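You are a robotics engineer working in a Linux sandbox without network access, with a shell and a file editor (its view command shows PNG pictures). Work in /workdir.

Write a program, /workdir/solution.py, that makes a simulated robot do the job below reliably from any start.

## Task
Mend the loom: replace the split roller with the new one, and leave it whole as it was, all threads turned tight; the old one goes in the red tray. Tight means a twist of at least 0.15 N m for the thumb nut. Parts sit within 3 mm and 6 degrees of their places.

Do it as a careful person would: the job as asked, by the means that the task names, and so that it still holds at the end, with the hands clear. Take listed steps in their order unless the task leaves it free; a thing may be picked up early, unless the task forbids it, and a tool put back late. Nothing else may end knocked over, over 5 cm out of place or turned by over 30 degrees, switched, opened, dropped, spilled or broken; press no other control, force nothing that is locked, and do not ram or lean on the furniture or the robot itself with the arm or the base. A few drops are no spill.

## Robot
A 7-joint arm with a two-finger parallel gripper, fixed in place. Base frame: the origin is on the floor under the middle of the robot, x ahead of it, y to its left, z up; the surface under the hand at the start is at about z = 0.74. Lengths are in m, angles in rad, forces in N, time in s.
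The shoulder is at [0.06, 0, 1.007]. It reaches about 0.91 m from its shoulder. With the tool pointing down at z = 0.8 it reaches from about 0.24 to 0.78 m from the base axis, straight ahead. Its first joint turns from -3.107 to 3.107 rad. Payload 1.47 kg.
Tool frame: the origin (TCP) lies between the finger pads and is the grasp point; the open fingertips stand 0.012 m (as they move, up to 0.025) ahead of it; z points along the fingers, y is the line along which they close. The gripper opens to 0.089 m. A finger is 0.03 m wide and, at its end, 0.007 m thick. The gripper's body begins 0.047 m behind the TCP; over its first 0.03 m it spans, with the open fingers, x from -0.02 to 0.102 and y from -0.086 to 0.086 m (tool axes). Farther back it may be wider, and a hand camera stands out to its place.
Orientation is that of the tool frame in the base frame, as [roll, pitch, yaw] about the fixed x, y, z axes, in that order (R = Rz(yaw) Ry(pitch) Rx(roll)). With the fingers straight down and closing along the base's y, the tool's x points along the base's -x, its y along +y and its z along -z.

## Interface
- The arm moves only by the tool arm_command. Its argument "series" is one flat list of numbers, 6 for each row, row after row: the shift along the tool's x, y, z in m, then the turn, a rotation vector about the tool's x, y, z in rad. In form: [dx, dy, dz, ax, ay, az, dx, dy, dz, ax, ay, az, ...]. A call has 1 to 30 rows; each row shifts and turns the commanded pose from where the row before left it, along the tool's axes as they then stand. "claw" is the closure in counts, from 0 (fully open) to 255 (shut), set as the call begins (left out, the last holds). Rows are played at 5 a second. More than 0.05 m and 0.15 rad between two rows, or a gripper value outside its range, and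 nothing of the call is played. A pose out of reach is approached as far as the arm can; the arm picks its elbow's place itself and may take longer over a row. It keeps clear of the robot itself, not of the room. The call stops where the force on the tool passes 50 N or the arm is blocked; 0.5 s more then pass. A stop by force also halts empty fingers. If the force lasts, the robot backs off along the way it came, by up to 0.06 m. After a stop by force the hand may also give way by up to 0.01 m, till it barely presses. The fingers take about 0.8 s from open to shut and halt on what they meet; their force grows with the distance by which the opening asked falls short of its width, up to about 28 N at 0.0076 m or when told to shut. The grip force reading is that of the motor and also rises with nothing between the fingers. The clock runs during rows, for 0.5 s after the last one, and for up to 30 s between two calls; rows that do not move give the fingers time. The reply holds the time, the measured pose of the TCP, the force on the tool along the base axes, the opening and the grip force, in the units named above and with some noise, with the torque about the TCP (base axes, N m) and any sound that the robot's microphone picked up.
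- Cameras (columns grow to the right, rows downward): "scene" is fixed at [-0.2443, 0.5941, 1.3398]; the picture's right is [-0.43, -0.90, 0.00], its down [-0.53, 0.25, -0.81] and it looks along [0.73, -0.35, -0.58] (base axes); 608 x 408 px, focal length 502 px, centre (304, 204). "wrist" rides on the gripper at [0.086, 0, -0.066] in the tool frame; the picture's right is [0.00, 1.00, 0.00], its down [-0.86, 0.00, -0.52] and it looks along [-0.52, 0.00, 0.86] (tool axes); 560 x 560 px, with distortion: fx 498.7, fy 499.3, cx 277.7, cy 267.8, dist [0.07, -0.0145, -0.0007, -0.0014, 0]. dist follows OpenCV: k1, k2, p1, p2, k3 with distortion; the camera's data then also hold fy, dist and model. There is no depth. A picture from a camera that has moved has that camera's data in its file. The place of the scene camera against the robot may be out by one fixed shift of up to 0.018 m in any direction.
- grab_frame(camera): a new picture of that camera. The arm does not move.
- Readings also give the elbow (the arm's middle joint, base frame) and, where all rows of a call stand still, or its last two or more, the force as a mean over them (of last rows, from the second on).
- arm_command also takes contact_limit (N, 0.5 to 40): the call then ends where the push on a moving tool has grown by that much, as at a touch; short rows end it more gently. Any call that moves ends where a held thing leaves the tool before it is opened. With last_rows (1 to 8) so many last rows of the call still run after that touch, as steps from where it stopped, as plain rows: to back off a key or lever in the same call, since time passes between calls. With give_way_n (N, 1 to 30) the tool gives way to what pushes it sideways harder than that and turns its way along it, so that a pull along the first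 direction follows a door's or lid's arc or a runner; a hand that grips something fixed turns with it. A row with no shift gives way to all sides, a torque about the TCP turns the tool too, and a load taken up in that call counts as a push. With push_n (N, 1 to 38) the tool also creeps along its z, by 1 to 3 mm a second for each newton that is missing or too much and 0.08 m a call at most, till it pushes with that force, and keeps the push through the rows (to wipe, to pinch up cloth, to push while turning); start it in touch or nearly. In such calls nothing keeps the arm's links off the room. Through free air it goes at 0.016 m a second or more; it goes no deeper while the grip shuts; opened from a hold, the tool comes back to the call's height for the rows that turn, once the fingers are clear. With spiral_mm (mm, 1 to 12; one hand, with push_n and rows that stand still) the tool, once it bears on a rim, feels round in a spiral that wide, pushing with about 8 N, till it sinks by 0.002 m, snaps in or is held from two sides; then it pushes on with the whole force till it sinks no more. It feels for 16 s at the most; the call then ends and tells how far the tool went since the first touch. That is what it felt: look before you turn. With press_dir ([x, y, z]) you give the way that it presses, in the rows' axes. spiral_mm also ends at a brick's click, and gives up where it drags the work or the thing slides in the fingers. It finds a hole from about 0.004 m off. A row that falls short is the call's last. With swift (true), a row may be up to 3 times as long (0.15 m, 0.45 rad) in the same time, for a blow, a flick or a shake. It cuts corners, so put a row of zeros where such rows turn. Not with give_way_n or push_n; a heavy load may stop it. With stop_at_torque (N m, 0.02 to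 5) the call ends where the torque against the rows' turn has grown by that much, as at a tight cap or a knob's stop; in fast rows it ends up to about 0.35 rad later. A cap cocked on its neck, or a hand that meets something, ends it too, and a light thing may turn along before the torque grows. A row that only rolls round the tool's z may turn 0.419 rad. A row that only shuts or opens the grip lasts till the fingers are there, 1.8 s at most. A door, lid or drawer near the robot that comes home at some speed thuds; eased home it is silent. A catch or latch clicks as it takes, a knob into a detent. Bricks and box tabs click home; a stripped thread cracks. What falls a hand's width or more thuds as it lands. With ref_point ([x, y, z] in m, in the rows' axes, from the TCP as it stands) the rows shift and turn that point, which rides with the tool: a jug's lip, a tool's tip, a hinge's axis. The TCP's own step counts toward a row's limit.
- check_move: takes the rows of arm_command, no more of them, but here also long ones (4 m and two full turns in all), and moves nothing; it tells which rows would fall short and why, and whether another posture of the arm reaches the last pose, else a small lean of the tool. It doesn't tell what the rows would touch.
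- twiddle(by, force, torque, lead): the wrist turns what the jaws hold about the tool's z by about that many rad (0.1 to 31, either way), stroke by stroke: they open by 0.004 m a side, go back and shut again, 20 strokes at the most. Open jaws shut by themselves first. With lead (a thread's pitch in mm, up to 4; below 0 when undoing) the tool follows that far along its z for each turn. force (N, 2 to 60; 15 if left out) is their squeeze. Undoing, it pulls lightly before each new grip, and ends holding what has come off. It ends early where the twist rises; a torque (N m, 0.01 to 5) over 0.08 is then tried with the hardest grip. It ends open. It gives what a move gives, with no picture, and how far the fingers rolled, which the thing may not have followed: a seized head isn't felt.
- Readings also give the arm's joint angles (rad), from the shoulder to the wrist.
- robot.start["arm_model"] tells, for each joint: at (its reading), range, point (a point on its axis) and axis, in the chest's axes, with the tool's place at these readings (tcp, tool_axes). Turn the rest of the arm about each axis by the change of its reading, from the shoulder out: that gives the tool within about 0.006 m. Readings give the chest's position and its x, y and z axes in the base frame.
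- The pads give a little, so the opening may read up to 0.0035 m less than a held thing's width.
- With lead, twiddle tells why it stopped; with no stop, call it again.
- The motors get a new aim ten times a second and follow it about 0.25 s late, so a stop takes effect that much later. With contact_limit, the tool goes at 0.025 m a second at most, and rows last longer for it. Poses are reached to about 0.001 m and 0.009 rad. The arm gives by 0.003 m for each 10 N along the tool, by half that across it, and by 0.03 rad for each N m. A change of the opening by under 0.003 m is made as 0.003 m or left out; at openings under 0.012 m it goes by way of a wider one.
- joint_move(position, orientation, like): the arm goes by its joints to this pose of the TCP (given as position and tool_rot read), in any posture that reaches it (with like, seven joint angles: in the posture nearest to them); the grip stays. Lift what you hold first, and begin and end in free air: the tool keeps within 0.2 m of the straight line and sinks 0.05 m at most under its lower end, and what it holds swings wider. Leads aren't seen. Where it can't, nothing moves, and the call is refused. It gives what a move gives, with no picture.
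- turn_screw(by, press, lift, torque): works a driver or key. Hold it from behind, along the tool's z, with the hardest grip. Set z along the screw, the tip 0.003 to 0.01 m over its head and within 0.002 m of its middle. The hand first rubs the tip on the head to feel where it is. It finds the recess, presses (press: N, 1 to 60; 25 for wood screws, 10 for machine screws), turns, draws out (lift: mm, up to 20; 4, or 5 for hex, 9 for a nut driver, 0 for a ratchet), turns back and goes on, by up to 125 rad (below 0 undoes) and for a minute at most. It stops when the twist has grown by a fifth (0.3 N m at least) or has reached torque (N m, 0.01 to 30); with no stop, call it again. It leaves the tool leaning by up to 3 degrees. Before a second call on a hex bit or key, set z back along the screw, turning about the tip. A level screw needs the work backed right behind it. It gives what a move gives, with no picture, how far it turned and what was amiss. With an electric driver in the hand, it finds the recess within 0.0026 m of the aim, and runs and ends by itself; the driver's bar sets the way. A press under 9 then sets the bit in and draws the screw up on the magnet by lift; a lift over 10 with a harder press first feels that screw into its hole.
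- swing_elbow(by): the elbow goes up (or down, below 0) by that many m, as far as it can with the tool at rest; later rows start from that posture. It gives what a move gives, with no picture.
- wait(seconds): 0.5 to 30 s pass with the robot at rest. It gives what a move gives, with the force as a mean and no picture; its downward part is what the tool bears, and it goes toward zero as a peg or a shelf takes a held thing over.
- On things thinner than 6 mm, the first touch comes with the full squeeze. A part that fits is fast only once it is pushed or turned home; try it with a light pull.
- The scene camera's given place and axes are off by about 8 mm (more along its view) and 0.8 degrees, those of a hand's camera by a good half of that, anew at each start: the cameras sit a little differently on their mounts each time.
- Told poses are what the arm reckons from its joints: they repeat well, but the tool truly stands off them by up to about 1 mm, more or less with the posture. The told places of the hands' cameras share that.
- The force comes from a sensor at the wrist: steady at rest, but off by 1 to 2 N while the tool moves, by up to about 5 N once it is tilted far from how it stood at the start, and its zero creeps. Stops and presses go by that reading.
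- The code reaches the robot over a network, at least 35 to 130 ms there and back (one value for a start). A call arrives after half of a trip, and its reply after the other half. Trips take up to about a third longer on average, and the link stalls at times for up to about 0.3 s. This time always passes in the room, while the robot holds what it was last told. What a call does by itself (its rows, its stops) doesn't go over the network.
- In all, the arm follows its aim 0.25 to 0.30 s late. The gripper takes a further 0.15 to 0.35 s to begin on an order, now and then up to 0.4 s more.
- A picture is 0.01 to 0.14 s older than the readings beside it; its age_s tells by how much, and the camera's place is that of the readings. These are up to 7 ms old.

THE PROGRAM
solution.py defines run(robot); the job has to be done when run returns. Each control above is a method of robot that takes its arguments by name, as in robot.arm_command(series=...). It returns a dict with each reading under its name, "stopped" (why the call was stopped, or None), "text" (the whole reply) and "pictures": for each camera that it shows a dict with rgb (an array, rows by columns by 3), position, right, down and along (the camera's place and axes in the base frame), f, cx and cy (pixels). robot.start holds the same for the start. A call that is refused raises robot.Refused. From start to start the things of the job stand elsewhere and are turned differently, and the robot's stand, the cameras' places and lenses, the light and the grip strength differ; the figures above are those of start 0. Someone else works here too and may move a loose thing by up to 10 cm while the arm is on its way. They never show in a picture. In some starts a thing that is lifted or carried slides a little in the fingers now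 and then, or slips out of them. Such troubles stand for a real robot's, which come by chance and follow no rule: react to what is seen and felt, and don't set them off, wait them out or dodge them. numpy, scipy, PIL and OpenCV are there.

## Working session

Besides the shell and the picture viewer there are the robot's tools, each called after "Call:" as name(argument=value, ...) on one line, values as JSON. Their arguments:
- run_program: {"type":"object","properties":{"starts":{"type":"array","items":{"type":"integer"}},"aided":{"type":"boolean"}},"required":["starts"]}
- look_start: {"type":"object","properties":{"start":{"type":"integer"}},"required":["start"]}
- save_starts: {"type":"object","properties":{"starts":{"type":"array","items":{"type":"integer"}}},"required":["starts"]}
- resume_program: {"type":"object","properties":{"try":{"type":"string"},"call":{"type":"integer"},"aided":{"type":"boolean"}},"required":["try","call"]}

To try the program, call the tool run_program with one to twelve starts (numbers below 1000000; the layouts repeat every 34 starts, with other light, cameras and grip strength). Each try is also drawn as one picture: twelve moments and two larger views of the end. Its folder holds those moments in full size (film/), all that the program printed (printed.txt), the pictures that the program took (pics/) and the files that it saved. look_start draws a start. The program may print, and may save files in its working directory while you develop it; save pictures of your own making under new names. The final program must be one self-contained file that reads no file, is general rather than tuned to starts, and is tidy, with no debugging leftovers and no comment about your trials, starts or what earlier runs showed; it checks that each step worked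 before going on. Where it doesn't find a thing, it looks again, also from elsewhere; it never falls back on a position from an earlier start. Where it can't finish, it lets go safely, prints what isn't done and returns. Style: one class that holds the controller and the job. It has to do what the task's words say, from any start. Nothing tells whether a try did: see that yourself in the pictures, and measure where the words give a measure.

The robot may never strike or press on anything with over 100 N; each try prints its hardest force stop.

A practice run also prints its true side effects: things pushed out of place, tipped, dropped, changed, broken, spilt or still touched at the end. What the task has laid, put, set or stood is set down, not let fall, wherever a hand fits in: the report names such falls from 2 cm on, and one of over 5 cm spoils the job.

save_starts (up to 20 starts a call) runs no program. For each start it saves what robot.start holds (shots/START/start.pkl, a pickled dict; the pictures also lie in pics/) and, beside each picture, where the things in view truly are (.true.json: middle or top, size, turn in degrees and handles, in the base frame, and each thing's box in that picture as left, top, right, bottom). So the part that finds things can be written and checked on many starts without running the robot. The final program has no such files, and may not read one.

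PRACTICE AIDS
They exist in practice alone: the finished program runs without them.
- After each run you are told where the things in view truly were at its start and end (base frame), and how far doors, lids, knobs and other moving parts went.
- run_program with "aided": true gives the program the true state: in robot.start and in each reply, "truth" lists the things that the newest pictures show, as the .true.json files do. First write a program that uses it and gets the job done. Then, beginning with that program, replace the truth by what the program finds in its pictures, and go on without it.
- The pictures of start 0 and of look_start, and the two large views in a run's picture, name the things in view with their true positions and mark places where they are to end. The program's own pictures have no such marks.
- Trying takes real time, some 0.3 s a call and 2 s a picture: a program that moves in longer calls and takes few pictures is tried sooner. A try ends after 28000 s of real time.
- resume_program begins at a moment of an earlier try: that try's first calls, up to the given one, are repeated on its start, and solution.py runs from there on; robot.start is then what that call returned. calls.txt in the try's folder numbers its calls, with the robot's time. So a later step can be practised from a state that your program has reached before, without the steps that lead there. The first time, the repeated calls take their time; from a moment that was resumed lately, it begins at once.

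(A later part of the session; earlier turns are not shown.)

```bash
cd /workdir; sed -n 800,1180p src/main.py
```

```text
            points = picture["position"] + rays * (self.felt() - picture["position"][2]) / rays[:, 2:]
            centre, size, angle = cv2.minAreaRect(points[:, :2].astype(np.float32))
            if 0.5 < max(size) < 0.8 and 0.2 < min(size) < 0.4:
                centre, yaw = np.r_[centre, self.felt()], (angle + 90 * (size[0] < size[1])) * DEGREE
                yaw += np.pi * (np.sin(self.outward(centre) - yaw) < 0)
                self.board = self.add("board", "board", frame(centre, turn(yaw * Z)))
                return
            self.move(self.raised(frame(0.15 * Z - 0.1 * Y) @ self.aim))
            picture = self.robot.grab_frame(camera="scene")["pictures"]["scene"]
        raise Trouble("the green board is not to be seen")

    def overviews(self, first=None):
        """Yields pictures from above: of a given point, then of the board, then of the table round it."""
        if first is not None:
            yield self.look(first, 0.36)
        spots = [(0.22, 0.04), (0, 0.04), (-0.24, 0.04), (-0.42, 0), (-0.26, 0.18), (0, 0.18), (0.26, 0.18),
                 (0.42, 0), (0.22, -0.14), (0, -0.14), (-0.24, -0.14)]
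        for x, y in spots:
            yield self.look(apply(self.board.pose, (x, y, 0)), yaw=heading(self.board.pose[:3, 1]))

    def place_loom(self, pose):
        self.loom.pose = pose
        for part in self.assembly()[1:]:
            part.pose = pose @ part.seat

    def recognise_loom(self, view):
        """Places the loom, pointing roughly as before, by a pair of thumb nuts that shows in the picture."""
        before, parts, eye = self.loom.pose, self.assembly(), self.camera(view)[:3, 3]
        height, found = self.felt() + NUT_SEAT[2], [(0.5, before)]
        for part in parts:
            part.pose = None
        nuts = [pose[:3, 3] for pose in self.guesses(view, "nut", height, count=6)]
        for (first, second), end in product(permutations(nuts, 2), SIDES):
            across = second - first
            scale = 2 * NUT_SEAT[1] / np.linalg.norm(across)
            if abs(scale - 1) < 0.15 and across @ before[:3, 1] > 0:
                pair = frame(eye + scale * ((first + second) / 2 - eye), turn((heading(across) - np.pi / 2) * Z))
                self.place_loom(pair @ frame(-NUT_SEAT * [end, 0, 1]))
                found.append((self.fit([view], parts, [5 * MM, 5 * MM, 10 * MM, 0, 0, 0.03], 10), self.loom.pose))
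        self.place_loom(max(found, key=by_score)[1])
        return self.loom.pose is not before

    def track_loom(self, view):
        """Brings the loom's pose up to date; raises Trouble if the picture does not show it near where it was."""
        before = self.loom.pose
        if self.fit([view], self.assembly(), [5 * MM, 5 * MM, 0.1 * MM, 0, 0, 0.03], shift=22) < 0.3:
            self.place_loom(before)
            self.loom.lost = True
            raise Trouble("the loom is not where it was")

    def find_loom(self, views=()):
        """Searches these pictures, then new ones, for the loom; returns how much higher it looks than it stands."""
        felt = self.felt()
        for view in chain(views, self.overviews(self.loom.pose[:3, 3])):
            if self.recognise_loom(view):
                rise, self.loom.lost = self.felt() - felt, False
                self.place_loom(lifted(self.loom.pose, -rise))
                return rise
        raise Trouble("the loom is not to be found")

    def examine(self, part):
        """Looks closely, from several sides, at where the part seems to be; tells whether it is there."""
        target = apply(part.pose, LOOKS[part.kind].level * Z)
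        sides = [(side * np.pi / 2, 0) for side in SIDES if part is not self.tray] + [(0, CAMERA_TILT)]
        return self.recognise([self.look(target, 0.27, self.outward(target) + yaw, tilt) for yaw, tilt in sides], part)

    def find(self, part):
        """Searches for a loose part: where it was last, then all over the board and round it."""
        last = None if part.pose is None else np.r_[part.pose[:2, 3], self.felt()]
        part.pose, part.lost = None, True
        for view in self.overviews(last):
            if self.recognise([view], part) and self.examine(part):
                part.lost = False
                return
        raise Trouble(f"the {part.name} is not to be found")

    def refresh(self, part):
        """Makes sure of where a loose part is."""
        last = part.pose
        if not self.examine(part):
            part.pose = last
            self.find(part)

    def darkness(self, views, end):
        """How much darker the roller at that end of the loom is than the bare wood of the cheeks beside it."""
        def brightness(points):
            points = apply(self.loom.pose, np.array(points) * [end, 1, 1] * MM)
            greys = [lookup(view.rgb, self.project(view, points)[None])[0, self.visible(view, points, self.assembly())]
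                     for view in views]
            return np.log(np.median(np.vstack(greys)))

        cheeks = product((132, 142), (-58, -52, 52, 58), [62])
        roller = product((117, 120, 123), range(-36, 37, 8), [55])
        return brightness(list(cheeks)) - brightness(list(roller))

    def survey(self):
        """Finds all things, and works out from several sides of the loom how the camera truly sits on the hand."""
        self.parts, self.loom, self.camera_error = [], None, np.eye(4)
        self.find_board()
        self.straighten()
        self.loom = self.add("loom", "frame", self.board.pose)
        rollers = {end: self.add("roller", "roller", seat=frame(ROLLER_SEAT * [end, 1, 1])) for end in SIDES}
        self.bars = {end: self.add("spring bar", "bar", seat=frame(BAR_SEAT * [end, 1, 1])) for end in SIDES}
        self.nuts = {(end, side): self.add("thumb nut", "nut", seat=frame(NUT_SEAT * [end, side, 1]))
                     for end, side in product(SIDES, SIDES)}
        overviews = self.overviews()
        views = [next(overviews) for _ in range(3)]
        self.camera_error = frame(self.find_loom([views[1], views[0], views[2]]) * Z)
        self.end = max(SIDES, key=lambda end: self.darkness(views, end))
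        target = self.bars[self.end].pose[:3, 3]
        sides = [(np.pi / 2, 0), (0, CAMERA_TILT), (0, 0.1), (-np.pi / 2, 0)]
        close = [self.look(target, 0.22, heading(self.board.pose[:3, 1]) + yaw, tilt) for yaw, tilt in sides]
        camera_slack = [5 * MM] * 3 + [0.01] * 3
        if self.fit(views + close, self.assembly(), [0.02, 0.02, 0.01, 0, 0, 0.05], 100, camera_slack) < 0.5:
            raise Trouble("the loom does not look the same from all sides")
        self.board.pose[2, 3] = self.felt()
        self.fit(views, [self.board], [0.03, 0.03, 0, 0, 0, 0.03], shift=50)
        self.old = rollers[self.end]
        self.old.name = "split roller"
        self.tray, self.new = self.add("tray", "tray"), self.add("new roller", "roller")
        if not any(self.recognise([view], self.tray) for view in views):
            self.find(self.tray)
        if not (any(self.recognise([view], self.new) for view in views[::-1]) and self.examine(self.new)):
            self.find(self.new)
        self.new.home = self.old.home

    def check(self, view, part):
        """Brings a part's pose up to date; raises Trouble if the picture does not show it near where it was."""
        if part.seat is not None:
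            self.track_loom(view)
        elif not self.confirm([view], part, self.slack(part)):
            part.lost = True
            raise Trouble(f"the {part.name} is not where it was")

    def sits(self, view, part, seat):
        """Whether the picture shows the part at that seat in the loom."""
        before, part.pose = part.pose, self.loom.pose @ seat
        support = self.confirm([view], part, [2 * MM, 2 * MM, 2 * MM, 0.03, 0, 0.03], shift=4)
        miss = row_of(inverse(self.loom.pose @ seat) @ part.pose)
        part.pose = before
        return bool(support) and np.all(abs(miss[:3]) < np.array([2.5, 3.5, 2.5]) * MM)

    def relocate(self, part):
        """Finds a lost part again; it may have fallen into its seat."""
        if part is self.loom:
            self.find_loom()
            return
        taken = any(other.seat is not None and other.home is part.home for other in self.others(part))
        if part.home is not None and not taken:
            seat = lifted(part.home, THREAD_TURNS * LEAD * (part.kind == "nut"))
            last, part.pose = part.pose, None
            view = self.look(apply(self.loom.pose, seat[:3, 3]), 0.22, tilt=0.2)
            part.pose = last
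            self.track_loom(view)
            if self.sits(view, part, seat):
                part.seat, part.pose, part.lost = seat, self.loom.pose @ seat, False
                return
        self.find(part)

    # ---------------------------------------------------------------- choosing grasps

    def grip_of(self, kind, pitch, depth, offset=0, play=16):
        """The tool's pose in the part's frame, pitched about the line along which the fingers close."""
        handling, axes = HANDLING[kind], downward(np.pi / 2) @ turn(pitch * DEGREE * Y)
        cost = abs(pitch) / 8 + abs(offset) / 16 + (handling.depths[0] - depth) / 3 + (play < 16) / 2
        if kind != "roller":
            depth -= 15 * abs(np.sin(pitch * DEGREE))
        spot = handling.level * Z + offset * MM * Y
        pose = frame(spot - (finger_reach(handling.width) - depth * MM) * axes[:, 2], axes)
        return Grip(cost, pose, handling.width + play * MM)

    def equivalents(self, kind, pose):
        """The poses, each with a cost, in which a part is to the fingers much the same as in this one."""
        if kind == "roller":
            across = unit(np.cross(pose[:3, 1], Z))
            pose = frame(pose[:3, 3], np.column_stack([across, pose[:3, 1], np.cross(across, pose[:3, 1])]))
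            return [(abs(roll) / 8, pose @ spin(yaw * Z) @ spin(roll * DEGREE * Y))
                    for roll in range(-32, 33, 4) for yaw in (0, np.pi)]
        if kind == "bar":
            # A bar that lies rolled may be gripped as if it were nearer to level.
            middle, lying = frame(HANDLING[kind].level * Z), np.arcsin(pose[2, 0]) * np.copysign(1, pose[2, 2])
            return [(abs(roll) * 15, pose @ middle @ spin(roll * Y) @ inverse(middle) @ spin(yaw * Z))
                    for roll in np.linspace(0, lying, 1 + int(abs(lying) / 0.15)) for yaw in (0, np.pi)]
        return [(0, pose @ spin(yaw * DEGREE * Z)) for yaw in range(0, 360, 30 if abs(pose[2, 2]) > 0.99 else 360)]

    def awkwardness(self, tool, points, part):
        """What it costs to work with the tool at this pose: infinite if it is out of reach or meets something."""
        above = lifted(tool, HANDLING[part.kind].entry + 12 * MM)
        spare = min(self.spare_reach(pose) for pose in (tool, tool @ CLEAR, above))
        roll = abs(self.coordinates(tool)[6] - self.outward(tool[:3, 3]))
        # Leaning far outward, the hand would pass through the line of the forearm and flip the wrist.
        lean = tool[:2, 2] @ unit((tool[:3, 3] - self.shoulder)[:2])
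        if spare < 6 * MM or roll > 2.75 or lean > 0.6 or self.wrist(tool)[2] < self.felt() + 0.1:
            return np.inf
        way_in = np.vstack([apply(pose, points) for pose in (tool, tool @ CLEAR, tool @ HOVER)])
        room = self.clearance(way_in, 5 * MM, part)
        if room < -0.5 * MM:
            return np.inf
        failures = sum(np.allclose(tool[:3], pose[:3], atol=[0.2, 0.2, 0.2, 5 * MM]) for pose in self.failed)
        return roll / 3 + max(0, 2 - spare / (10 * MM)) + 5 - room / MM + 5 * failures

    def easiest(self, part, grip, poses, limit=np.inf):
        """Of the part's poses, each with a cost, the one that is cheapest with this grip: its cost and the pose."""
        points, best = hand_points(grip.opening, HANDLING[part.kind].width), (limit, None)
        options = [(cost + more, twin) for cost, pose in poses for more, twin in self.equivalents(part.kind, pose)]
        for cost, pose in sorted(options, key=by_score):
            if cost < best[0]:
                best = min(best, (cost + self.awkwardness(pose @ grip.pose, points, part), pose), key=by_score)
        return best

    def grips(self, kind):
        handling = HANDLING[kind]
        choices = product(handling.pitches, handling.depths, handling.offsets, (16, 8))
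        return [self.grip_of(kind, *choice) for choice in choices]

    def tipping_grips(self, nut, target):
        """Grips on a tipped nut with which it can be turned back to that tilt (degrees), the fingers off the ground."""
        tilt, handling, grips = tilt_of(nut.pose), HANDLING["nut"], []
        change = round(tilt / DEGREE - target)
        head = inverse(nut.pose) @ levelled(nut.pose @ frame(handling.level * Z))
        choices = product((90, 270), range(-28, 67, 4)) if change else product(range(0, 360, 15), (0, 14, -14, 28))
        for (yaw, first), shift, play in product(choices, np.arange(-12, 13, 3) * MM, (16, 8)):
            last = first + change * np.sign(180 - yaw)
            ends = ((head_height(tilt), first * DEGREE), (head_height(target * DEGREE), last * DEGREE))
            depth = min((level - 1.5 * MM + shift * np.sin(pitch) - 15 * MM * abs(np.sin(pitch))) / np.cos(pitch)
                        for level, pitch in ends)
            if depth > 0 and -28 <= last <= 66:
                axes = downward(yaw * DEGREE) @ turn(first * DEGREE * Y)
                pose = head @ frame(axes @ [shift, 0, depth - finger_reach(handling.width)], axes)
                cost = max(abs(first), abs(last)) / 15 + (shift / (7 * MM)) ** 2 + max(0, 2 - depth / (3 * MM))
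                grips.append(Grip(cost + (play < 16), pose, handling.width + play * MM))
        return grips

    def plan(self, part, goals, grips):
        """The grip that best suits both the part's place and one of the goals, with the pose to take it in, or None."""
        best = np.inf, None
        for grip in sorted(grips, key=lambda grip: grip.cost):
            here, pose = self.easiest(part, grip, [(grip.cost, part.pose)], best[0])
            if pose is not None:
                cost, goal = self.easiest(part, grip, [(here + cost, goal) for cost, goal in goals], best[0])
                if goal is not None:
                    best = cost, (grip, pose)
        return best[1]

    def parking(self, part):
        """Free places on the board's near edge, or the loom's base for an upright long part; near is cheap."""
        points, rest = filling(SHAPES[part.kind], (5, 5, 2)), HANDLING[part.kind].rest
        spots = [(self.board.pose @ frame((x, -0.1, rest), turn(np.pi / 2 * Z)), self.board)
                 for x in np.arange(-0.26, 0.27, 0.02)]
        if part.kind != "nut" and not self.rest_of(part):
            spots.append((lifted(self.loom.pose, LOOM_BASE + rest), self.loom))
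        rooms = [self.room(apply(pose, points), self.others(part, self.board, ground)) for pose, ground in spots]
        return [(np.linalg.norm((pose - part.pose)[:2, 3]) / 0.05 + 10 * (room < 25 * MM), pose)
                for (pose, _), room in zip(spots, rooms) if room > 10 * MM]

    def tipped_parking(self, part, tilt):
        """The free places for a part that is to lie at that tilt (degrees); a nut may point any way."""
        if not tilt:
            return self.parking(part)
        height, step = (head_height, 30) if part.kind == "nut" else (bar_height, 180)
        tipped = frame(height(tilt * DEGREE) * Z, turn(-tilt * DEGREE * X)) @ frame(-HANDLING[part.kind].level * Z)
        turns = [spin(yaw * DEGREE * Z) for yaw in range(0, 360 if tilt < 175 else 1, step)]
        return [(cost, pose @ way @ tipped) for cost, pose in self.parking(part)[::2] for way in turns]

    def righting(self, part):
        """Tilts (degrees) to lay a fallen part at next, the most useful first, each with the grips for it."""
        tilt = tilt_of(part.pose) / DEGREE
        if part.kind == "nut" and tilt > 20:
            targets = [stage for stage in NUT_STAGES if 15 < tilt - stage < 85] + [tilt]
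            return [(target, self.tipping_grips(part, target)) for target in targets]
        slanted = [self.grip_of("bar", pitch, 1.5) for pitch in (45, 38)]
        if part.kind == "bar" and tilt > 105:
            return [(target, [grip._replace(pose=OVERTURN @ grip.pose) for grip in grips])
                    for target, grips in ((90, slanted), (180, self.grips("bar")))]
        return [(0, slanted if part.kind == "bar" and abs(part.pose[2, 1]) > 0.85 else self.grips(part.kind))]

    def plan_rescue(self, part):
        """Free places for a fallen part, and the plan to take it there, or None."""
        for tilt, grips in self.righting(part):
            places = self.tipped_parking(part, tilt)
            chosen = self.plan(part, places, grips)
            if chosen:
                break
        return places, chosen

    def in_tray(self):
        return [(abs(x) / 10, self.tray.pose @ frame(np.array([x, 0, 18]) * MM)) for x in (0, -12, 12)]

    # ---------------------------------------------------------------- handling

    def approach(self, part, grip, goal):
        """Hovers with open fingers over the goal and, unless the part is hidden, checks that it is there."""
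        self.travel(self.pulled_in(goal @ HOVER), claw=self.claw(grip.opening))
        self.grip = grip
        view, points = self.snap(), apply(part.pose, filling(SHAPES[part.kind], (3, 3, 2)))
        in_sight, unhidden = (self.visible(view, points, parts).sum() for parts in ([], self.others(part, self.board)))
        if part.seat is not None or unhidden > 0.6 * in_sight:
            self.check(view, part)

    def reach_in(self, part, goal):
        self.move(goal @ CLEAR)
        self.feel(goal, 3 * MM)
        if np.linalg.norm(self.tool()[:3, 3] - goal[:3, 3]) > 3.5 * MM:
            part.lost = part.seat is None
            raise Trouble(f"the fingers met something on their way to the {part.name}")

    def close_on(self, part):
        self.play([STILL], claw=255)
        least, most = (-11, 7) if part.kind != "roller" and tilt_of(part.pose) > 0.15 else (-3, 2)
        if not least * MM < self.reading["grip_width"] - HANDLING[part.kind].width < most * MM:
            part.lost = part.seat is None
            raise Trouble(f"the fingers did not close on the {part.name}")

    def hold(self, part):
        """Notes that the part now rides in the fingers, which have centred it between them."""
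        seen = row_of(self.grip.pose @ inverse(self.tool()) @ part.pose)
        self.in_hand = inverse(self.grip.pose) @ pose_of(seen * [0, 1, 1, 1, 0, 0])
        self.held, part.seat = part, None
        if part.kind == "nut" and tilt_of(part.pose) < 0.1:
            self.measure_grip(self.snap())

    def take(self, part, chosen):
        """Grips a part as planned and lifts it clear; till the fingers are on it, the grip counts as failed."""
        if not chosen:
            part.lost = part.seat is None
            raise Trouble(f"there is no way to grip the {part.name}")
        grip, planned = chosen
        twin = inverse(part.pose) @ planned
        self.failed.append(planned @ grip.pose)
        self.approach(part, grip, planned @ grip.pose)
        pose = part.pose @ twin
        self.reach_in(part, pose @ grip.pose)
        self.close_on(part)
        self.failed.pop()
        entry = HANDLING[part.kind].entry * (part.seat is not None)
        part.pose = pose
        self.hold(part)
        if self.feel(lifted(self.aim, entry + 8 * MM), 4 * MM, limit=5):
            raise Trouble(f"the {part.name} does not come up")
        self.draw_out()

    def draw_out(self):
        """Shifts the hand sideways, if need be, till nothing hangs over it or its load."""
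        def merit(shift):
            way = [shift / 2] + [shift + height * MM * Z for height in range(0, 50, 12)]
            room = self.room(np.vstack([points + step for step in way]), self.others(self.held), 3 * MM)
            return min(room, self.spare_reach(frame(shift) @ self.aim)) - np.linalg.norm(shift) / 20

        points = apply(self.aim, self.hand_and_load())
        shifts = [size * MM * turn(yaw * DEGREE * Z)[0] for size in (10, 20, 35) for yaw in range(0, 360, 30)]
        if merit(np.zeros(3)) < MM:
            self.feel(frame(max([np.zeros(3)] + shifts, key=merit)) @ self.aim, 4 * MM)

    def roll_aside(self, roller):
        """Rolls a roller that lies too close to something toward free ground, under the tips of the shut fingers."""
        across, points = unit(np.cross(roller.pose[:3, 1], Z)), apply(roller.pose, filling(SHAPES["roller"], (3, 9, 3)))
        way = max(across, -across, key=lambda way: self.room(points + 11 * MM * way, self.others(roller, self.board)))
        top = roller.pose[:3, 3] + (HANDLING["roller"].rest + finger_reach(0)) * Z + 4 * MM * way
        tool = frame(top, downward(heading(across * np.sign(across @ (top - self.shoulder)))))
        self.travel(self.raised(tool), claw=255)
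        if self.feel(lifted(tool, -5 * MM), 1.2 * MM) and self.tool()[2, 3] < top[2] + 5 * MM:
            self.play(self.rows_through([frame(22 * MM * way) @ self.aim], 2 * MM), push_n=3)
        self.aim = self.tool()
        self.move(lifted(self.aim, 15 * MM), stride=5 * MM)

    def pick(self, part, goals, grips=None):
        """Takes up a part with a grip that suits the goals; if there is none, it is first moved to a handier place."""
        grips = grips or self.grips(part.kind)
        chosen = self.plan(part, goals, grips)
        if not chosen:
            handier = self.plan(part, self.parking(part), self.grips(part.kind))
            if not handier and part.kind == "roller" and part.seat is None:
                self.roll_aside(part)
            self.take(part, handier)
            self.set_down(self.parking(part))
            chosen = self.plan(part, goals, grips)
        self.take(part, chosen)

    def measure_grip(self, view):
        """Measures in a picture how the held part sits in the fingers; returns how far off the reckoning was."""
        part, before, fits = self.held, self.in_hand, []
```

```bash
cd /workdir; sed -n 1180,1545p src/main.py
```

```text
        part, before, fits = self.held, self.in_hand, []
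        long = part.kind != "nut"
        slack = [0.5 * MM, 5 * MM, 5 * MM * long, 0.2 * long, 0, 0.005 * long]
        for slide in np.arange(-48, 49, 12) * MM if long else [0]:
            part.pose = view.tool @ before @ frame(slide * Y)
            fits.append((self.fit([view], [part], slack, shift=40) + 0.08 * (slide == 0), part.pose))
        part.pose = max(fits, key=by_score)[1]
        self.in_hand = inverse(view.tool) @ part.pose
        return np.linalg.norm((self.in_hand - before)[:3, 3])

    def check_grip(self, view):
        """Raises Trouble if the held part has slid too far to be put in; a nut hardly shows which way it slid."""
        part = self.held
        slid = self.measure_grip(view) > (1.3 if part.kind == "nut" else 12) * MM
        if slid or self.reading["grip_width"] < HANDLING[part.kind].width - 3 * MM:
            raise Trouble(f"the {part.name} has slid in the fingers")

    def easiest_goal(self, goals):
        goal = self.easiest(self.held, self.grip._replace(pose=inverse(self.in_hand)), goals)[1]
        if goal is None:
            raise Trouble(f"the {self.held.name} cannot be put in place as it is held")
        return goal

    def carry(self, goal, height, low=False):
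        """Carries the held part to that height over the goal and takes a picture."""
        self.travel(lifted(goal, height) @ inverse(self.in_hand), low)
        return self.snap()

    def let_go(self):
        opening, self.held, self.grip = self.grip.opening, None, None
        self.play([STILL], claw=self.claw(opening))
        above = self.pulled_in(self.aim @ HOVER)
        self.move(self.aim @ CLEAR, above, above)

    def set_down(self, goals):
        """Lowers the held part at one of the goals till it rests, and lets go."""
        part, goal = self.held, self.easiest_goal(goals)
        view = self.carry(goal, 30 * MM, low=part.kind == "roller")
        if part.kind != "nut":
            self.measure_grip(view)
        above = goal @ inverse(self.in_hand)
        rests = self.feel(lifted(above, 6 * MM), 3 * MM) or self.feel(lifted(above, -12 * MM), 1.2 * MM)
        if not rests or self.tool()[2, 3] > above[2, 3] + 15 * MM:
            raise Trouble(f"the {part.name} did not come to rest where it should")
        self.let_go()
        part.pose = goal
        may_topple = part.kind == "nut" and tilt_of(goal) > 0.7
        part.lost = may_topple or not self.confirm([self.snap()], part, self.slack(part), shift=22)

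    def insert(self, goal):
        """Lowers the held part into its place in the loom, and checks by its depth that it has gone in."""
        part, entry = self.held, HANDLING[self.held.kind].entry
        seat = inverse(self.loom.pose) @ goal
        for probe in PROBES:
            if not probe.any():
                view = self.carry(self.loom.pose @ seat, entry + 12 * MM)
                self.check_grip(view)
                self.track_loom(view)
            goal = self.loom.pose @ seat @ frame(probe) @ inverse(self.in_hand)
            self.move(lifted(goal, entry + 5 * MM), lifted(goal, entry + 5 * MM))
            touched = self.feel(lifted(goal, -6 * MM), 0.7 * MM if part.kind == "nut" else 1.3 * MM)
            if touched and self.tool()[2, 3] < goal[2, 3] + min(entry / 2, 8 * MM):
                return
            self.move(lifted(goal, entry + 5 * MM), stride=10 * MM)
        raise Trouble(f"the {part.name} does not go into its place")

    # ---------------------------------------------------------------- turning nuts

    def nut_pose(self, place, roll):
        """The pose of an upright nut in which the gripping hand's camera stands at roll from straight outward."""
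        return frame(place, turn((self.outward(place) + roll - np.pi / 2) * Z))

    def stroke_for(self, nut):
        """The hand's pitch (degrees) and the sweep (rad) with which the nut can be turned on its stud."""
        place = apply(self.loom.pose, nut.home[:3, 3] + 25 * MM * Z)
        for pitch, sweep in STROKES:
            tools = [self.nut_pose(place, side * sweep * DEGREE / 2) @ self.nut_grip(pitch, 0).pose for side in SIDES]
            if min(self.spare_reach(tool) for tool in tools) > 10 * MM:
                return pitch, sweep * DEGREE
        raise Trouble("a thumb nut is out of reach")

    def nut_grip(self, pitch, rise):
        """A grip for turning a nut that stands so high over its seat; it keeps the fingertips well above the spring."""
        depth = min(2 + rise / MM + 9 * np.sin(pitch * DEGREE), HANDLING["nut"].depths[0])
        return self.grip_of("nut", pitch, depth, offset=6 * bool(pitch), play=12)

    def rise(self, nut):
        return nut.seat[2, 3] - nut.home[2, 3]

    def roll(self, nut):
        return self.coordinates(self.tool(), self.reading["joint angles"][6])[6] - self.outward(nut.pose[:3, 3])

    def screw_rows(self, angle, rise, pace=0.41):
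        """Rows that turn the hand about the axis of the nut that it grips, anticlockwise from above."""
        leans = abs(self.grip.pose[2, 2]) < 0.9999
        count = int(abs(angle) / (min(pace, 0.14) if leans else pace)) + 1
        screw = frame(rise / count * Z, turn(angle / count * Z))
        return [row_of(inverse(self.grip.pose) @ screw @ self.grip.pose)] * count

    def twist(self, nut, angle, pace=0.41, **options):
        """Turns the gripped nut along its thread; returns how far it got."""
        before = self.roll(nut)
        self.play(self.screw_rows(angle, LEAD * angle / FULL_TURN, pace), **options)
        turned = self.roll(nut) - before
        if nut.seat is not None:
            nut.seat = lifted(nut.seat, LEAD * turned / FULL_TURN)
            nut.seat[2, 3] = np.clip(nut.seat[2, 3], nut.home[2, 3], nut.home[2, 3] + THREAD_TURNS * LEAD)
            nut.pose = self.loom.pose @ nut.seat
        return turned

    def grip_nut(self, nut, pitch, roll):
        """Comes to a nut on its stud and grips it, with the hand at that roll."""
        grip = self.nut_grip(pitch, self.rise(nut))
        self.approach(nut, grip, self.nut_pose(nut.pose[:3, 3], roll) @ grip.pose)
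        self.stud = nut.pose[:2, 3]
        self.reach_in(nut, self.nut_pose(nut.pose[:3, 3], roll) @ grip.pose)
        self.idle_torque = self.reading["ft_torque"][2]
        self.close_on(nut)

    def regrip(self, nut, pitch, roll):
        """Lets go of the nut, turns the hand above it to that roll and grips it again.

        The hand keeps to one axis unless the nut is clearly off it: following each picture would walk the loom along.
        """
        self.play([STILL], claw=self.claw(self.grip.opening))
        up = np.r_[12 * MM * self.grip.pose[2, :3], 0, 0, 0]
        self.play([up] + self.screw_rows(roll - self.roll(nut), 0) + [STILL])
        self.track_loom(self.snap())
        if np.linalg.norm(nut.pose[:2, 3] - self.stud) > 3.5 * MM:
            self.stud = nut.pose[:2, 3]
        self.grip = self.nut_grip(pitch, self.rise(nut))
        self.move(self.nut_pose(np.r_[self.stud, nut.pose[2, 3]], roll) @ self.grip.pose, stride=6 * MM)
        self.idle_torque = self.reading["ft_torque"][2]
        self.close_on(nut)

    def held_by_thread(self):
        """Pulls lightly on the gripped nut; if it does not come, the hand goes back down."""
        before = self.aim
        if self.feel(lifted(before, 5 * MM), 0.6 * MM):
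            self.play(self.rows_through([before]))
            return True
        return False

    def unscrew(self, nut):
        """Turns a nut till it comes off its stud, and holds it."""
        pitch, sweep = self.stroke_for(nut)
        self.grip_nut(nut, pitch, -sweep / 2)
        for _ in range(int((THREAD_TURNS + 4) * FULL_TURN / sweep)):
            if self.twist(nut, sweep) < sweep / 2:
                raise Trouble("the thumb nut does not turn")
            if self.rise(nut) > (THREAD_TURNS - 0.1) * LEAD and not self.held_by_thread():
                self.held, self.in_hand, nut.seat = nut, inverse(self.grip.pose), None
                self.move(lifted(self.aim, 8 * MM))
                return
            self.regrip(nut, pitch, -sweep / 2)
        raise Trouble("the thumb nut does not come off")

    def start_thread(self, nut, sweep):
        """Sets the held nut on its stud and turns it till the thread holds it."""
        seat = lifted(nut.home, THREAD_TURNS * LEAD)
        for _ in range(3):
            self.insert(self.nut_pose(apply(self.loom.pose, seat[:3, 3]), sweep / 2))
            turned = self.twist(nut, -sweep, stop_at_torque=0.15)
            if self.held_by_thread():
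                self.held, nut.seat = None, lifted(seat, LEAD * turned / FULL_TURN)
                nut.pose = self.loom.pose @ nut.seat
                self.stud = nut.pose[:2, 3]
                return
            self.move(lifted(self.aim, 8 * MM))
        raise Trouble("the thumb nut's thread does not take")

    def nip(self, nut):
        """Turns on in small steps for as long as the nut resists; returns the twist that it has taken."""
        twists = []
        while len(twists) < 3 or (twists[-1] > 0.06 and len(twists) < 10):
            self.twist(nut, -0.045)
            twists.append(self.reading["ft_torque"][2] - self.idle_torque)
            if twists[-1] > TIGHT + 0.03 or (len(twists) > 1 and min(twists[-2:]) > TIGHT):
                return twists[-1]
        return np.median(twists[-4:])

    def tighten(self, nut, pitch, sweep):
        """Runs the gripped nut down, briskly while it is far from its seat, and nips it up."""
        for _ in range(80):
            left = self.roll(nut) + sweep / 2
            if left < 0.15:
                self.regrip(nut, pitch, sweep / 2)
                left = sweep
            to_seat = self.rise(nut) / LEAD * FULL_TURN - 1.5
            if to_seat > 0.5:
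                self.twist(nut, -min(left, to_seat), stop_at_torque=0.12)
            else:
                self.twist(nut, -left, pace=0.1, stop_at_torque=0.12)
            twist = self.nip(nut) if self.reading["stopped"] else 0.0
            if twist > 0.8 * TIGHT:
                print(f"A thumb nut is tight at {twist:.2f} N m.")
                return
        raise Trouble("the thumb nut does not get tight")

    # ---------------------------------------------------------------- the job

    def lay_aside(self, part):
        """Lays a part that has fallen on something, or tipped over, upright in a free place."""
        bar = self.bars[self.end]
        for _ in range(8):
            if part.lost:
                self.find(part)
            height = part.pose[2, 3] - HANDLING[part.kind].rest
            if tilt_of(part.pose) < 0.02 and min(abs(height - level) for level in self.grounds(part)) < 2 * MM:
                return
            self.unwind()
            places, chosen = self.plan_rescue(part)
            if not chosen and bar.seat is not None and all(self.nuts[self.end, side].seat is None for side in SIDES):
                self.take_off(bar)
            else:
                self.take(part, chosen)
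                self.set_down(places)
        raise Trouble(f"the {part.name} does not stay upright")

    def grounds(self, part):
        return [self.felt(), self.felt() - BOARD_THICKNESS] + [self.felt() + LOOM_BASE] * (part.kind == "bar")

    def take_off(self, part):
        """Takes a nut or the bar off the loom and lays it aside."""
        if part.seat is not None:
            if part.kind == "nut":
                self.unscrew(part)
            else:
                self.pick(part, self.parking(part))
            self.set_down(self.parking(part))
        self.lay_aside(part)

    def scrap(self, roller):
        """Lays a roller in the tray, unless it is there."""
        self.refresh(self.tray)
        if not self.lies_in_tray(roller):
            self.pick(roller, self.in_tray())
            self.set_down(self.in_tray())
            self.refresh(self.tray)
        self.check(self.snap(), roller)
        if not self.lies_in_tray(roller):
            raise Trouble(f"the {roller.name} is not in the tray")
        roller.lost = False

    def lies_in_tray(self, roller):
        ends = apply(inverse(self.tray.pose) @ roller.pose, [-64 * MM * Y, 64 * MM * Y])
        return np.all(abs(ends) < np.array([47, 84, 24]) * MM)

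    def put_in(self, part):
        """Puts the roller or the bar in its place in the loom."""
        if part.seat is None and part.kind == "bar":
            self.lay_aside(part)
        if part.seat is None:
            self.pick(part, [(0, self.loom.pose @ part.home)])
            self.insert(self.easiest_goal([(0, self.loom.pose @ part.home)]))
            self.let_go()
            part.lost, view = True, self.snap()
            part.pose = self.loom.pose @ part.home
            self.track_loom(view)
            if not self.sits(view, part, part.home):
                raise Trouble(f"the {part.name} does not sit right")
            part.seat, part.lost = part.home, False

    def fasten(self, nut):
        """Puts a nut on its stud, unless it is there, and turns it tight."""
        pitch, sweep = self.stroke_for(nut)
        if nut.seat is None:
            self.lay_aside(nut)
            self.put_in(self.bars[self.end])
            on_stud = self.loom.pose @ lifted(nut.home, THREAD_TURNS * LEAD)
            self.pick(nut, [(0, on_stud)], [self.nut_grip(pitch, np.inf)])
            self.start_thread(nut, sweep)
            self.regrip(nut, pitch, sweep / 2)
        else:
            self.grip_nut(nut, pitch, min(sweep / 2, 1.0))
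        self.tighten(nut, pitch, sweep)
        self.let_go()
        view = self.snap()
        self.track_loom(view)
        if not self.sits(view, nut, nut.home):
            self.take_off(nut)
            raise Trouble("the thumb nut jammed before it was down on the bar")
        nut.seat = nut.home

    def inspect(self):
        """Looks once more at the tray and the mended end, which leaves the hand high above them."""
        self.scrap(self.old)
        view = self.look(self.bars[self.end].pose[:3, 3], 0.27, tilt=0.2)
        self.track_loom(view)
        wrong = [part.name for part in (self.new, self.bars[self.end], *(self.nuts[self.end, side] for side in SIDES))
                 if not self.sits(view, part, part.home)]
        if wrong:
            raise Trouble("not seen in place: " + ", ".join(wrong))

    def stand_clear(self):
        """Sets down what the hand holds, in a free place or else right here, opens it and lifts it clear."""
        self.aim = self.tool()
        if self.held:
            with suppress(Trouble):
                self.move(lifted(self.aim, 10 * MM))
                self.unwind()
                self.set_down(self.tipped_parking(self.held, self.rest_of(self.held)))
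        if self.held:
            self.held.lost = True
            self.feel(lifted(self.aim, self.felt() - self.aim[2, 3]), 3 * MM)
            self.let_go()
        elif self.grip and self.aim[2, 3] < self.felt() + LOOM_HEIGHT + 30 * MM:
            self.let_go()
        self.grip = None
        self.play(self.rows_through([self.raised(self.aim)]))
        self.unwind()
        self.move(self.raised(self.aim))

    def persist(self, action, *parts):
        """Does a step; after trouble it stands clear, finds what is lost and tries again."""
        trouble = None
        for _ in range(ATTEMPTS):
            try:
                if trouble:
                    self.stand_clear()
                if action != self.survey:
                    self.unwind()
                    for part in self.parts:
                        if part.lost:
                            self.relocate(part)
                return action(*parts)
            except (Trouble, self.robot.Refused) as latest:
                trouble = latest
                print(f"Trying again: {trouble}.")
        raise trouble

    def mend(self):
        left = ["find the loom and its parts", "mend the loom"]
        try:
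            self.persist(self.survey)
            bar = self.bars[self.end]
            order = SIDES if self.loom.pose[:3, 1] @ self.loom.pose[:3, 3] > 0 else SIDES[::-1]
            near, far, other_near, other_far = (self.nuts[end, side] for end in (self.end, -self.end) for side in order)
            steps = [("take off the near thumb nut", self.take_off, near),
                     ("take off the far thumb nut", self.take_off, far),
                     ("take off the spring bar", self.take_off, bar),
                     ("lay the split roller in the tray", self.scrap, self.old),
                     ("put in the new roller", self.put_in, self.new),
                     ("put back the spring bar", self.put_in, bar),
                     ("screw on the far thumb nut", self.fasten, far),
                     ("screw on the near thumb nut", self.fasten, near),
                     ("tighten the near thumb nut at the other end", self.fasten, other_near),
                     ("tighten the far thumb nut at the other end", self.fasten, other_far),
                     ("check the result", self.inspect)]
            for number, (_, action, *parts) in enumerate(steps):
                left = [title for title, *_ in steps[number:]]
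                self.persist(action, *parts)
            print("The loom is mended.")
        except (Trouble, self.robot.Refused) as trouble:
            print(f"Stopped: {trouble}. Not done: {'; '.join(left)}.")
            try:
                self.stand_clear()
            except (Trouble, self.robot.Refused) as trouble:
                print(f"The hand is not clear: {trouble}.")


def run(robot):
    LoomMender(robot).mend()
```

```bash
cd /workdir; cat mkres2.py; cat build.py; python mkres2.py 051_start165 4 49 252 "stop=4"; tail -30 solution.py | cut -c1-160
```

```text
"""resume in the middle of a step, from the parts stored with a snapshot: RUN STEP SNAP CALL 'code'"""
import sys,pickle,os
from types import SimpleNamespace as NS
import numpy as np
run,step,snap,call=sys.argv[1],*map(int,sys.argv[2:5])
_,count,st=pickle.load(open(f'runs/{run}/state{step}.pkl','rb'))
d=pickle.load(open(f'runs/{run}/v{snap:03d}.pkl','rb'))
for p,q in zip(st['parts'],d['parts']):
    p.__dict__.update({k:v for k,v in q.items() if k!='home'})
stop=None
exec(sys.argv[5] if len(sys.argv)>5 else '')
st['stop_after']=stop
pickle.dump((call,count,st),open('res.pkl','wb'))
os.system('python build.py res.pkl')
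import sys,pickle,base64
s=open('src/main.py').read()
if len(sys.argv)>1 and sys.argv[1]=='final':
    open('solution.py','w').write(s); sys.exit()
res,calls=None,0
if len(sys.argv)>1:
    b=open(sys.argv[1],'rb').read(); calls=pickle.loads(b)[0]; res=base64.b64encode(b).decode(); print('resume at call',calls)
open('solution.py','w').write(s+f'\nRESUME={res!r}\nCALLS0={calls}\n'+open('src/dev.py').read())
resume at call 252
        return r
    def move(s, *a, **k):
        super().move(*a, **k); lag = row_of(inverse(s.aim) @ s.tool()) * 1000
        if np.linalg.norm(lag[:3]) > 1.3: s.robot.say('    LAG', lag)
def traced(name):
    def f(s, *a, **k):
        s.robot.say(' >', name, *[x.name for x in a if hasattr(x, 'name')]); t = time.process_time()
        try: r = getattr(LoomMender, name)(s, *a, **k)
        except Trouble as e: s.robot.say(' !', name, e); raise
        if name == 'plan' and r: s.robot.say('   plan', round(r[0].cost, 2), row_of(r[0].pose @ inverse(frame(axes=downward(np.pi / 2)))) * 1000, r[0].opening, 
        elif isinstance(r, (bool, float, np.floating, np.bool_)) or name == 'stroke_for': s.robot.say('   =', name, r)
        return r
    f.__name__ = name; setattr(Dev, name, f)
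for n in 'survey find find_loom relocate plan pick take set_down insert unscrew start_thread tighten held_by_thread sits darkness stand_clear stroke_for let_go 
def persist(s, action, *parts):
    s.count = getattr(s, 'count', 0) + 1
    if s.count < getattr(s, 'skip_to', 0) or s.count > (getattr(s, 'stop_after', None) or 99): return
    pickle.dump((s.robot.calls, s.count, {k: v for k, v in s.state().items() if k not in ('grip', 'reading')}), open(f'state{s.count}.pkl', 'wb'))
    s.robot.say('STEP', s.count, action.__name__, *[p.name for p in parts])
    return LoomMender.persist(s, action, *parts)
Dev.persist = persist
def run(robot):
    d = Dev(Spy(robot))
    if RESUME:
        import base64
        _, count, st = pickle.loads(base64.b64decode(RESUME))
        st.pop('aim'); d.__dict__.update(st); d.count, d.skip_to = 0, count
    try: d.mend()
    except Exception: print(traceback.format_exc()[-1500:])
    d.robot.say('END')
```

Call:
resume_program(try="051_start165", call=252, aided=true)

```text
start 165: the program ran to its end; ended at 629 s after 32 calls; force stops 0; side effects: none; picture: runs/052_start165/film.png
truly, at the start (base frame, m): roller middle [0.505, 0.463, 0.793], turned 45.0 degrees; spring bar middle [0.524, 0.445, 0.823], turned -45.0 degrees; roller middle [0.345, 0.577, 0.766], turned 61.0 degrees; spring bar middle [0.657, 0.312, 0.823], turned -45.0 degrees; thumb nut middle [0.485, 0.406, 0.834], turned -45.0 degrees; thumb nut middle [0.563, 0.484, 0.834], turned -45.0 degrees; thumb nut middle [0.618, 0.273, 0.834], turned -45.0 degrees; thumb nut middle [0.696, 0.351, 0.834], turned -45.0 degrees; split roller middle [0.675, 0.294, 0.793], turned 45.0 degrees; scrap tray top [0.785, 0.177, 0.756], turned -45.0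 degrees
truly, at the end (base frame, m): roller middle [0.505, 0.464, 0.793], turned 45.0 degrees; spring bar middle [0.524, 0.446, 0.823], turned -45.0 degrees; roller middle [0.345, 0.577, 0.766], turned 61.0 degrees; spring bar middle [0.48, 0.298, 0.761], turned -135.0 degrees; thumb nut middle [0.485, 0.407, 0.834], turned -45.0 degrees; thumb nut middle [0.563, 0.485, 0.834], turned -45.0 degrees; thumb nut middle [0.607, 0.171, 0.76], turned -172.0 degrees; thumb nut middle [0.565, 0.213, 0.76], turned -96.0 degrees; scrap tray top [0.785, 0.177, 0.756], turned -45.0 degrees; green project board middle [0.58, 0.34, 0.748], turned -45.0 degrees; loom frame middle [0.591, 0.38, 0.793], turned -45.0 degrees; red tray middle [0.785, 0.177, 0.763], turned -45.0 degrees; leaflet middle [0.837, 0.509, 0.873], turned -41.0 degrees
The loom is mended.
```

```bash
cd /workdir; cat runs/052_start165/printed.txt | tail; grep -v '^ *[0-9]* *arm_command\|grab_frame' runs/052_start165/log.txt | cut -c1-150 | tail -30; python mkres2.py 051_start166 7 66 305 "stop=7"
```

```text
The loom is mended.
[268 570s]     snap 8
[269 574s]       . 18 {'claw': 0} [584.  335.3 970.2] F [-0.13, -0.32, 0.01] T 0.04 w 0.0884 q7 0.134  
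[270 574s]     snap 9
[270 574s]     recognise [7, 8, 9] spring bar ('at', array([623.4, 351.7, 793.5]), 'tilt', 46.2, 'err', array([-0.2,  1.2, -0.3])) cpu 34.1
[270 574s]    = examine True
[270 574s]  > lay_aside spring bar
[270 574s]  > plan spring bar
[270 574s]    plan 0.0 [ 0.   0.  27.3  0.   0.   0. ] 0.032 spin 36.9 cpu 0.9
[270 574s]  > take spring bar
[271 608s]       . 12 {'claw': 163} [585.5 388.3 862.4] F [0.4, -0.34, -0.39] T 0.04 w 0.0317 q7 0.419  
[272 608s]     snap 10
[272 608s]     fit [10] bar 1 0.49 moved [-0.2 -0.1 -0.2  1.5  0.  -1.4] err [ 0.1  1.  -0.3]
[273 609s]       . 2  [600.7 374.1 835.3] F [0.5, -0.5, 0.2] T 0.03 w 0.0317 q7 0.429  
[274 611s]       . 9 {'contact_limit': 3.0} [611.7 363.1 814. ] F [0.2, -0.5, -0.2] T 0.04 w 0.0317 q7 0.435  
[275 613s]       . 1 {'claw': 255} [611.  363.7 815.2] F [0.08, -0.07, 0.16] T 0.06 w 0.0167 q7 0.44  
[276 614s]       . 3 {'contact_limit': 5} [611.9 362.4 822. ] F [-0.1, -0.3, -0.7] T 0.05 w 0.0164 q7 0.436  
[276 614s]  > draw_out
[276 614s]  > set_down
[277 620s]       . 26  [478.2 298.1 809.5] F [0.38, 0.0, -0.79] T 0.02 w 0.0164 q7 1.48  
[278 620s]     snap 11
[278 620s]     in hand vs aim [  0.2  -1.2  -0.3 -10.1   0.   -4.3] bar err [-0.2  0.9 -0.4]
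[279 623s]       . 8 {'contact_limit': 3.0} [479.8 297.9 786.4] F [-0.1, -0.3, -0.6] T 0.02 w 0.0164 q7 1.489  
[280 625s]       . 15 {'contact_limit': 3.0} [479.9 297.7 780.1] F [0.0, -0.2, -0.7] T 0.02 w 0.016 q7 1.496  ['stopped in row 7: the force on the too
[281 626s]       . 10 {'contact_limit': 3.0} [480.  297.7 779.9] F [0.1, 0.0, 0.1] T 0.01 w 0.016 q7 1.496  ['stopped in row 3: the force on the tool 
[281 626s]  > let_go
[282 627s]       . 1 {'claw': 163} [480.  297.7 779.9] F [-0.05, -0.16, 0.03] T 0.02 w 0.032 q7 1.496  
[283 629s]       . 6  [479.1 298.2 840.2] F [-0.22, -0.31, -0.01] T 0.02 w 0.032 q7 1.47  
[284 629s]     snap 12
[284 629s]     fit [12] bar 1 0.59 moved [-0.8 -0.3  0.   0.   0.   4.5] err [-0.6  1.2  0.1]
[284 629s] END
resume at call 305
```

Call:
resume_program(try="051_start166", call=305, aided=true)

```text
start 166: the program ran to its end; ended at 817 s after 59 calls; force stops 0; side effects: none; picture: runs/053_start166/film.png
truly, at the start (base frame, m): roller middle [0.364, 0.605, 0.793], turned 45.0 degrees; spring bar middle [0.383, 0.586, 0.823], turned -45.0 degrees; roller middle [0.288, 0.548, 0.766], turned -45.0 degrees; spring bar middle [0.515, 0.453, 0.823], turned -45.0 degrees; thumb nut middle [0.344, 0.547, 0.834], turned -45.0 degrees; thumb nut middle [0.421, 0.625, 0.834], turned -45.0 degrees; thumb nut middle [0.477, 0.414, 0.834], turned -45.0 degrees; thumb nut middle [0.554, 0.492, 0.834], turned -45.0 degrees; split roller middle [0.534, 0.435, 0.793], turned 45.0 degrees; scrap tray top [0.643, 0.318, 0.756], turned -45.0 degrees; loom frame middle [0.449, 0.52, 0.793], turned -45.0 degrees; green project board middle [0.438, 0.481, 0.748], turned -45.0 degrees; red tray middle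 [0.643, 0.318, 0.763], turned -45.0 degrees
truly, at the end (base frame, m): roller middle [0.363, 0.604, 0.793], turned 45.0 degrees; spring bar middle [0.382, 0.586, 0.823], turned -45.0 degrees; roller middle [0.532, 0.432, 0.793], turned 44.0 degrees; spring bar middle [0.513, 0.451, 0.823], turned -45.0 degrees; thumb nut middle [0.343, 0.547, 0.834], turned -45.0 degrees; thumb nut middle [0.421, 0.624, 0.834], turned -45.0 degrees; thumb nut middle [0.409, 0.368, 0.76], turned -173.0 degrees; split roller middle [0.643, 0.317, 0.77], turned 45.0 degrees; scrap tray top [0.644, 0.318, 0.756], turned -45.0 degrees; loom frame middle [0.448, 0.519, 0.793], turned -45.0 degrees; green project board middle [0.438, 0.481, 0.748], turned -45.0 degrees; red tray middle [0.644, 0.318, 0.763], turned -45.0 degrees; leaflet middle [0.664, 0.712, 0.873], turned -48.0 degrees
The loom is mended.
```

```bash
cd /workdir; cp src/main.py src/main_v10.py; awk 'length>120' src/main.py; python build.py final; cmp solution.py src/main.py && echo same; grep -n -i 'truth\|open(\|pickle\|trial\|\bstart [0-9]\|debug\|import time\|sleep' solution.py; python -m pyflakes solution.py 2>&1 | head; python -c "import ast;t=ast.parse(open('solution.py').read());print([n.name for n in t.body if isinstance(n,ast.ClassDef)])"; grep -n '#' solution.py | cut -c1-170
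```

```text
same
python3.13: No module named pyflakes
['Trouble', 'LoomMender']
33:TIGHT = 0.23  # N m: the 0.15 asked for, and a margin for the sensor's noise
35:CAMERA_TILT = 0.545  # between the wrist camera's line of sight and the fingers
111:# A block, or the cylinder along the given axis that fills it.
221:# The things' shapes, in mm. A cheek of the loom is made of three stretches, the low one being the slot for a roller.
239:# The tray is smoothly rounded: only the straight stretches of its rim show as edges.
243:# level: height of the telling cross-section; red, yellow: ranges of log(R / G) and log(G / B).
252:# Brightness counts for less than hue in an edge, since shadows and wood grain change mainly the former.
255:# level: height of the gripped spot; rest: height of the origin over what the part lies on;
256:# entry: height over its seat at which the part first meets the loom; depths: how far the fingertips pass the spot.
263:# Tilts, in degrees, at which a part stays by itself, and those at which a nut is let go on its way back to upright.
266:# Turns the bar over so that only its spring changes sides.
269:# Steps back from a grip: till the fingers are clear of the part, and till the camera sees it well.
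271:# Where to try, round the place that the pictures give, till a part goes in.
274:# Ways to turn a nut, in degrees: how far the hand leans to gain reach, and the sweep of one stroke.
299:    # ---------------------------------------------------------------- the scene
336:    # ---------------------------------------------------------------- pictures
587:            # A nut looks much the same from all sides: its tilt shows best once its place is known.
624:    # ---------------------------------------------------------------- moving
648:                # The arm takes four decimals: what a row loses by that is made up in the next.
656:                # After a touch the arm's aim stays on the line of the rows; after other stops it is where the tool is.
785:    # ---------------------------------------------------------------- finding
959:    # ---------------------------------------------------------------- choosing grasps
979:            # A bar that lies rolled may be gripped as if it were nearer to level.
990:        # Leaning far outward, the hand would pass through the line of the forearm and flip the wrist.
1088:    # ---------------------------------------------------------------- handling
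1246:    # ---------------------------------------------------------------- turning nuts
1379:    # ---------------------------------------------------------------- the job
```

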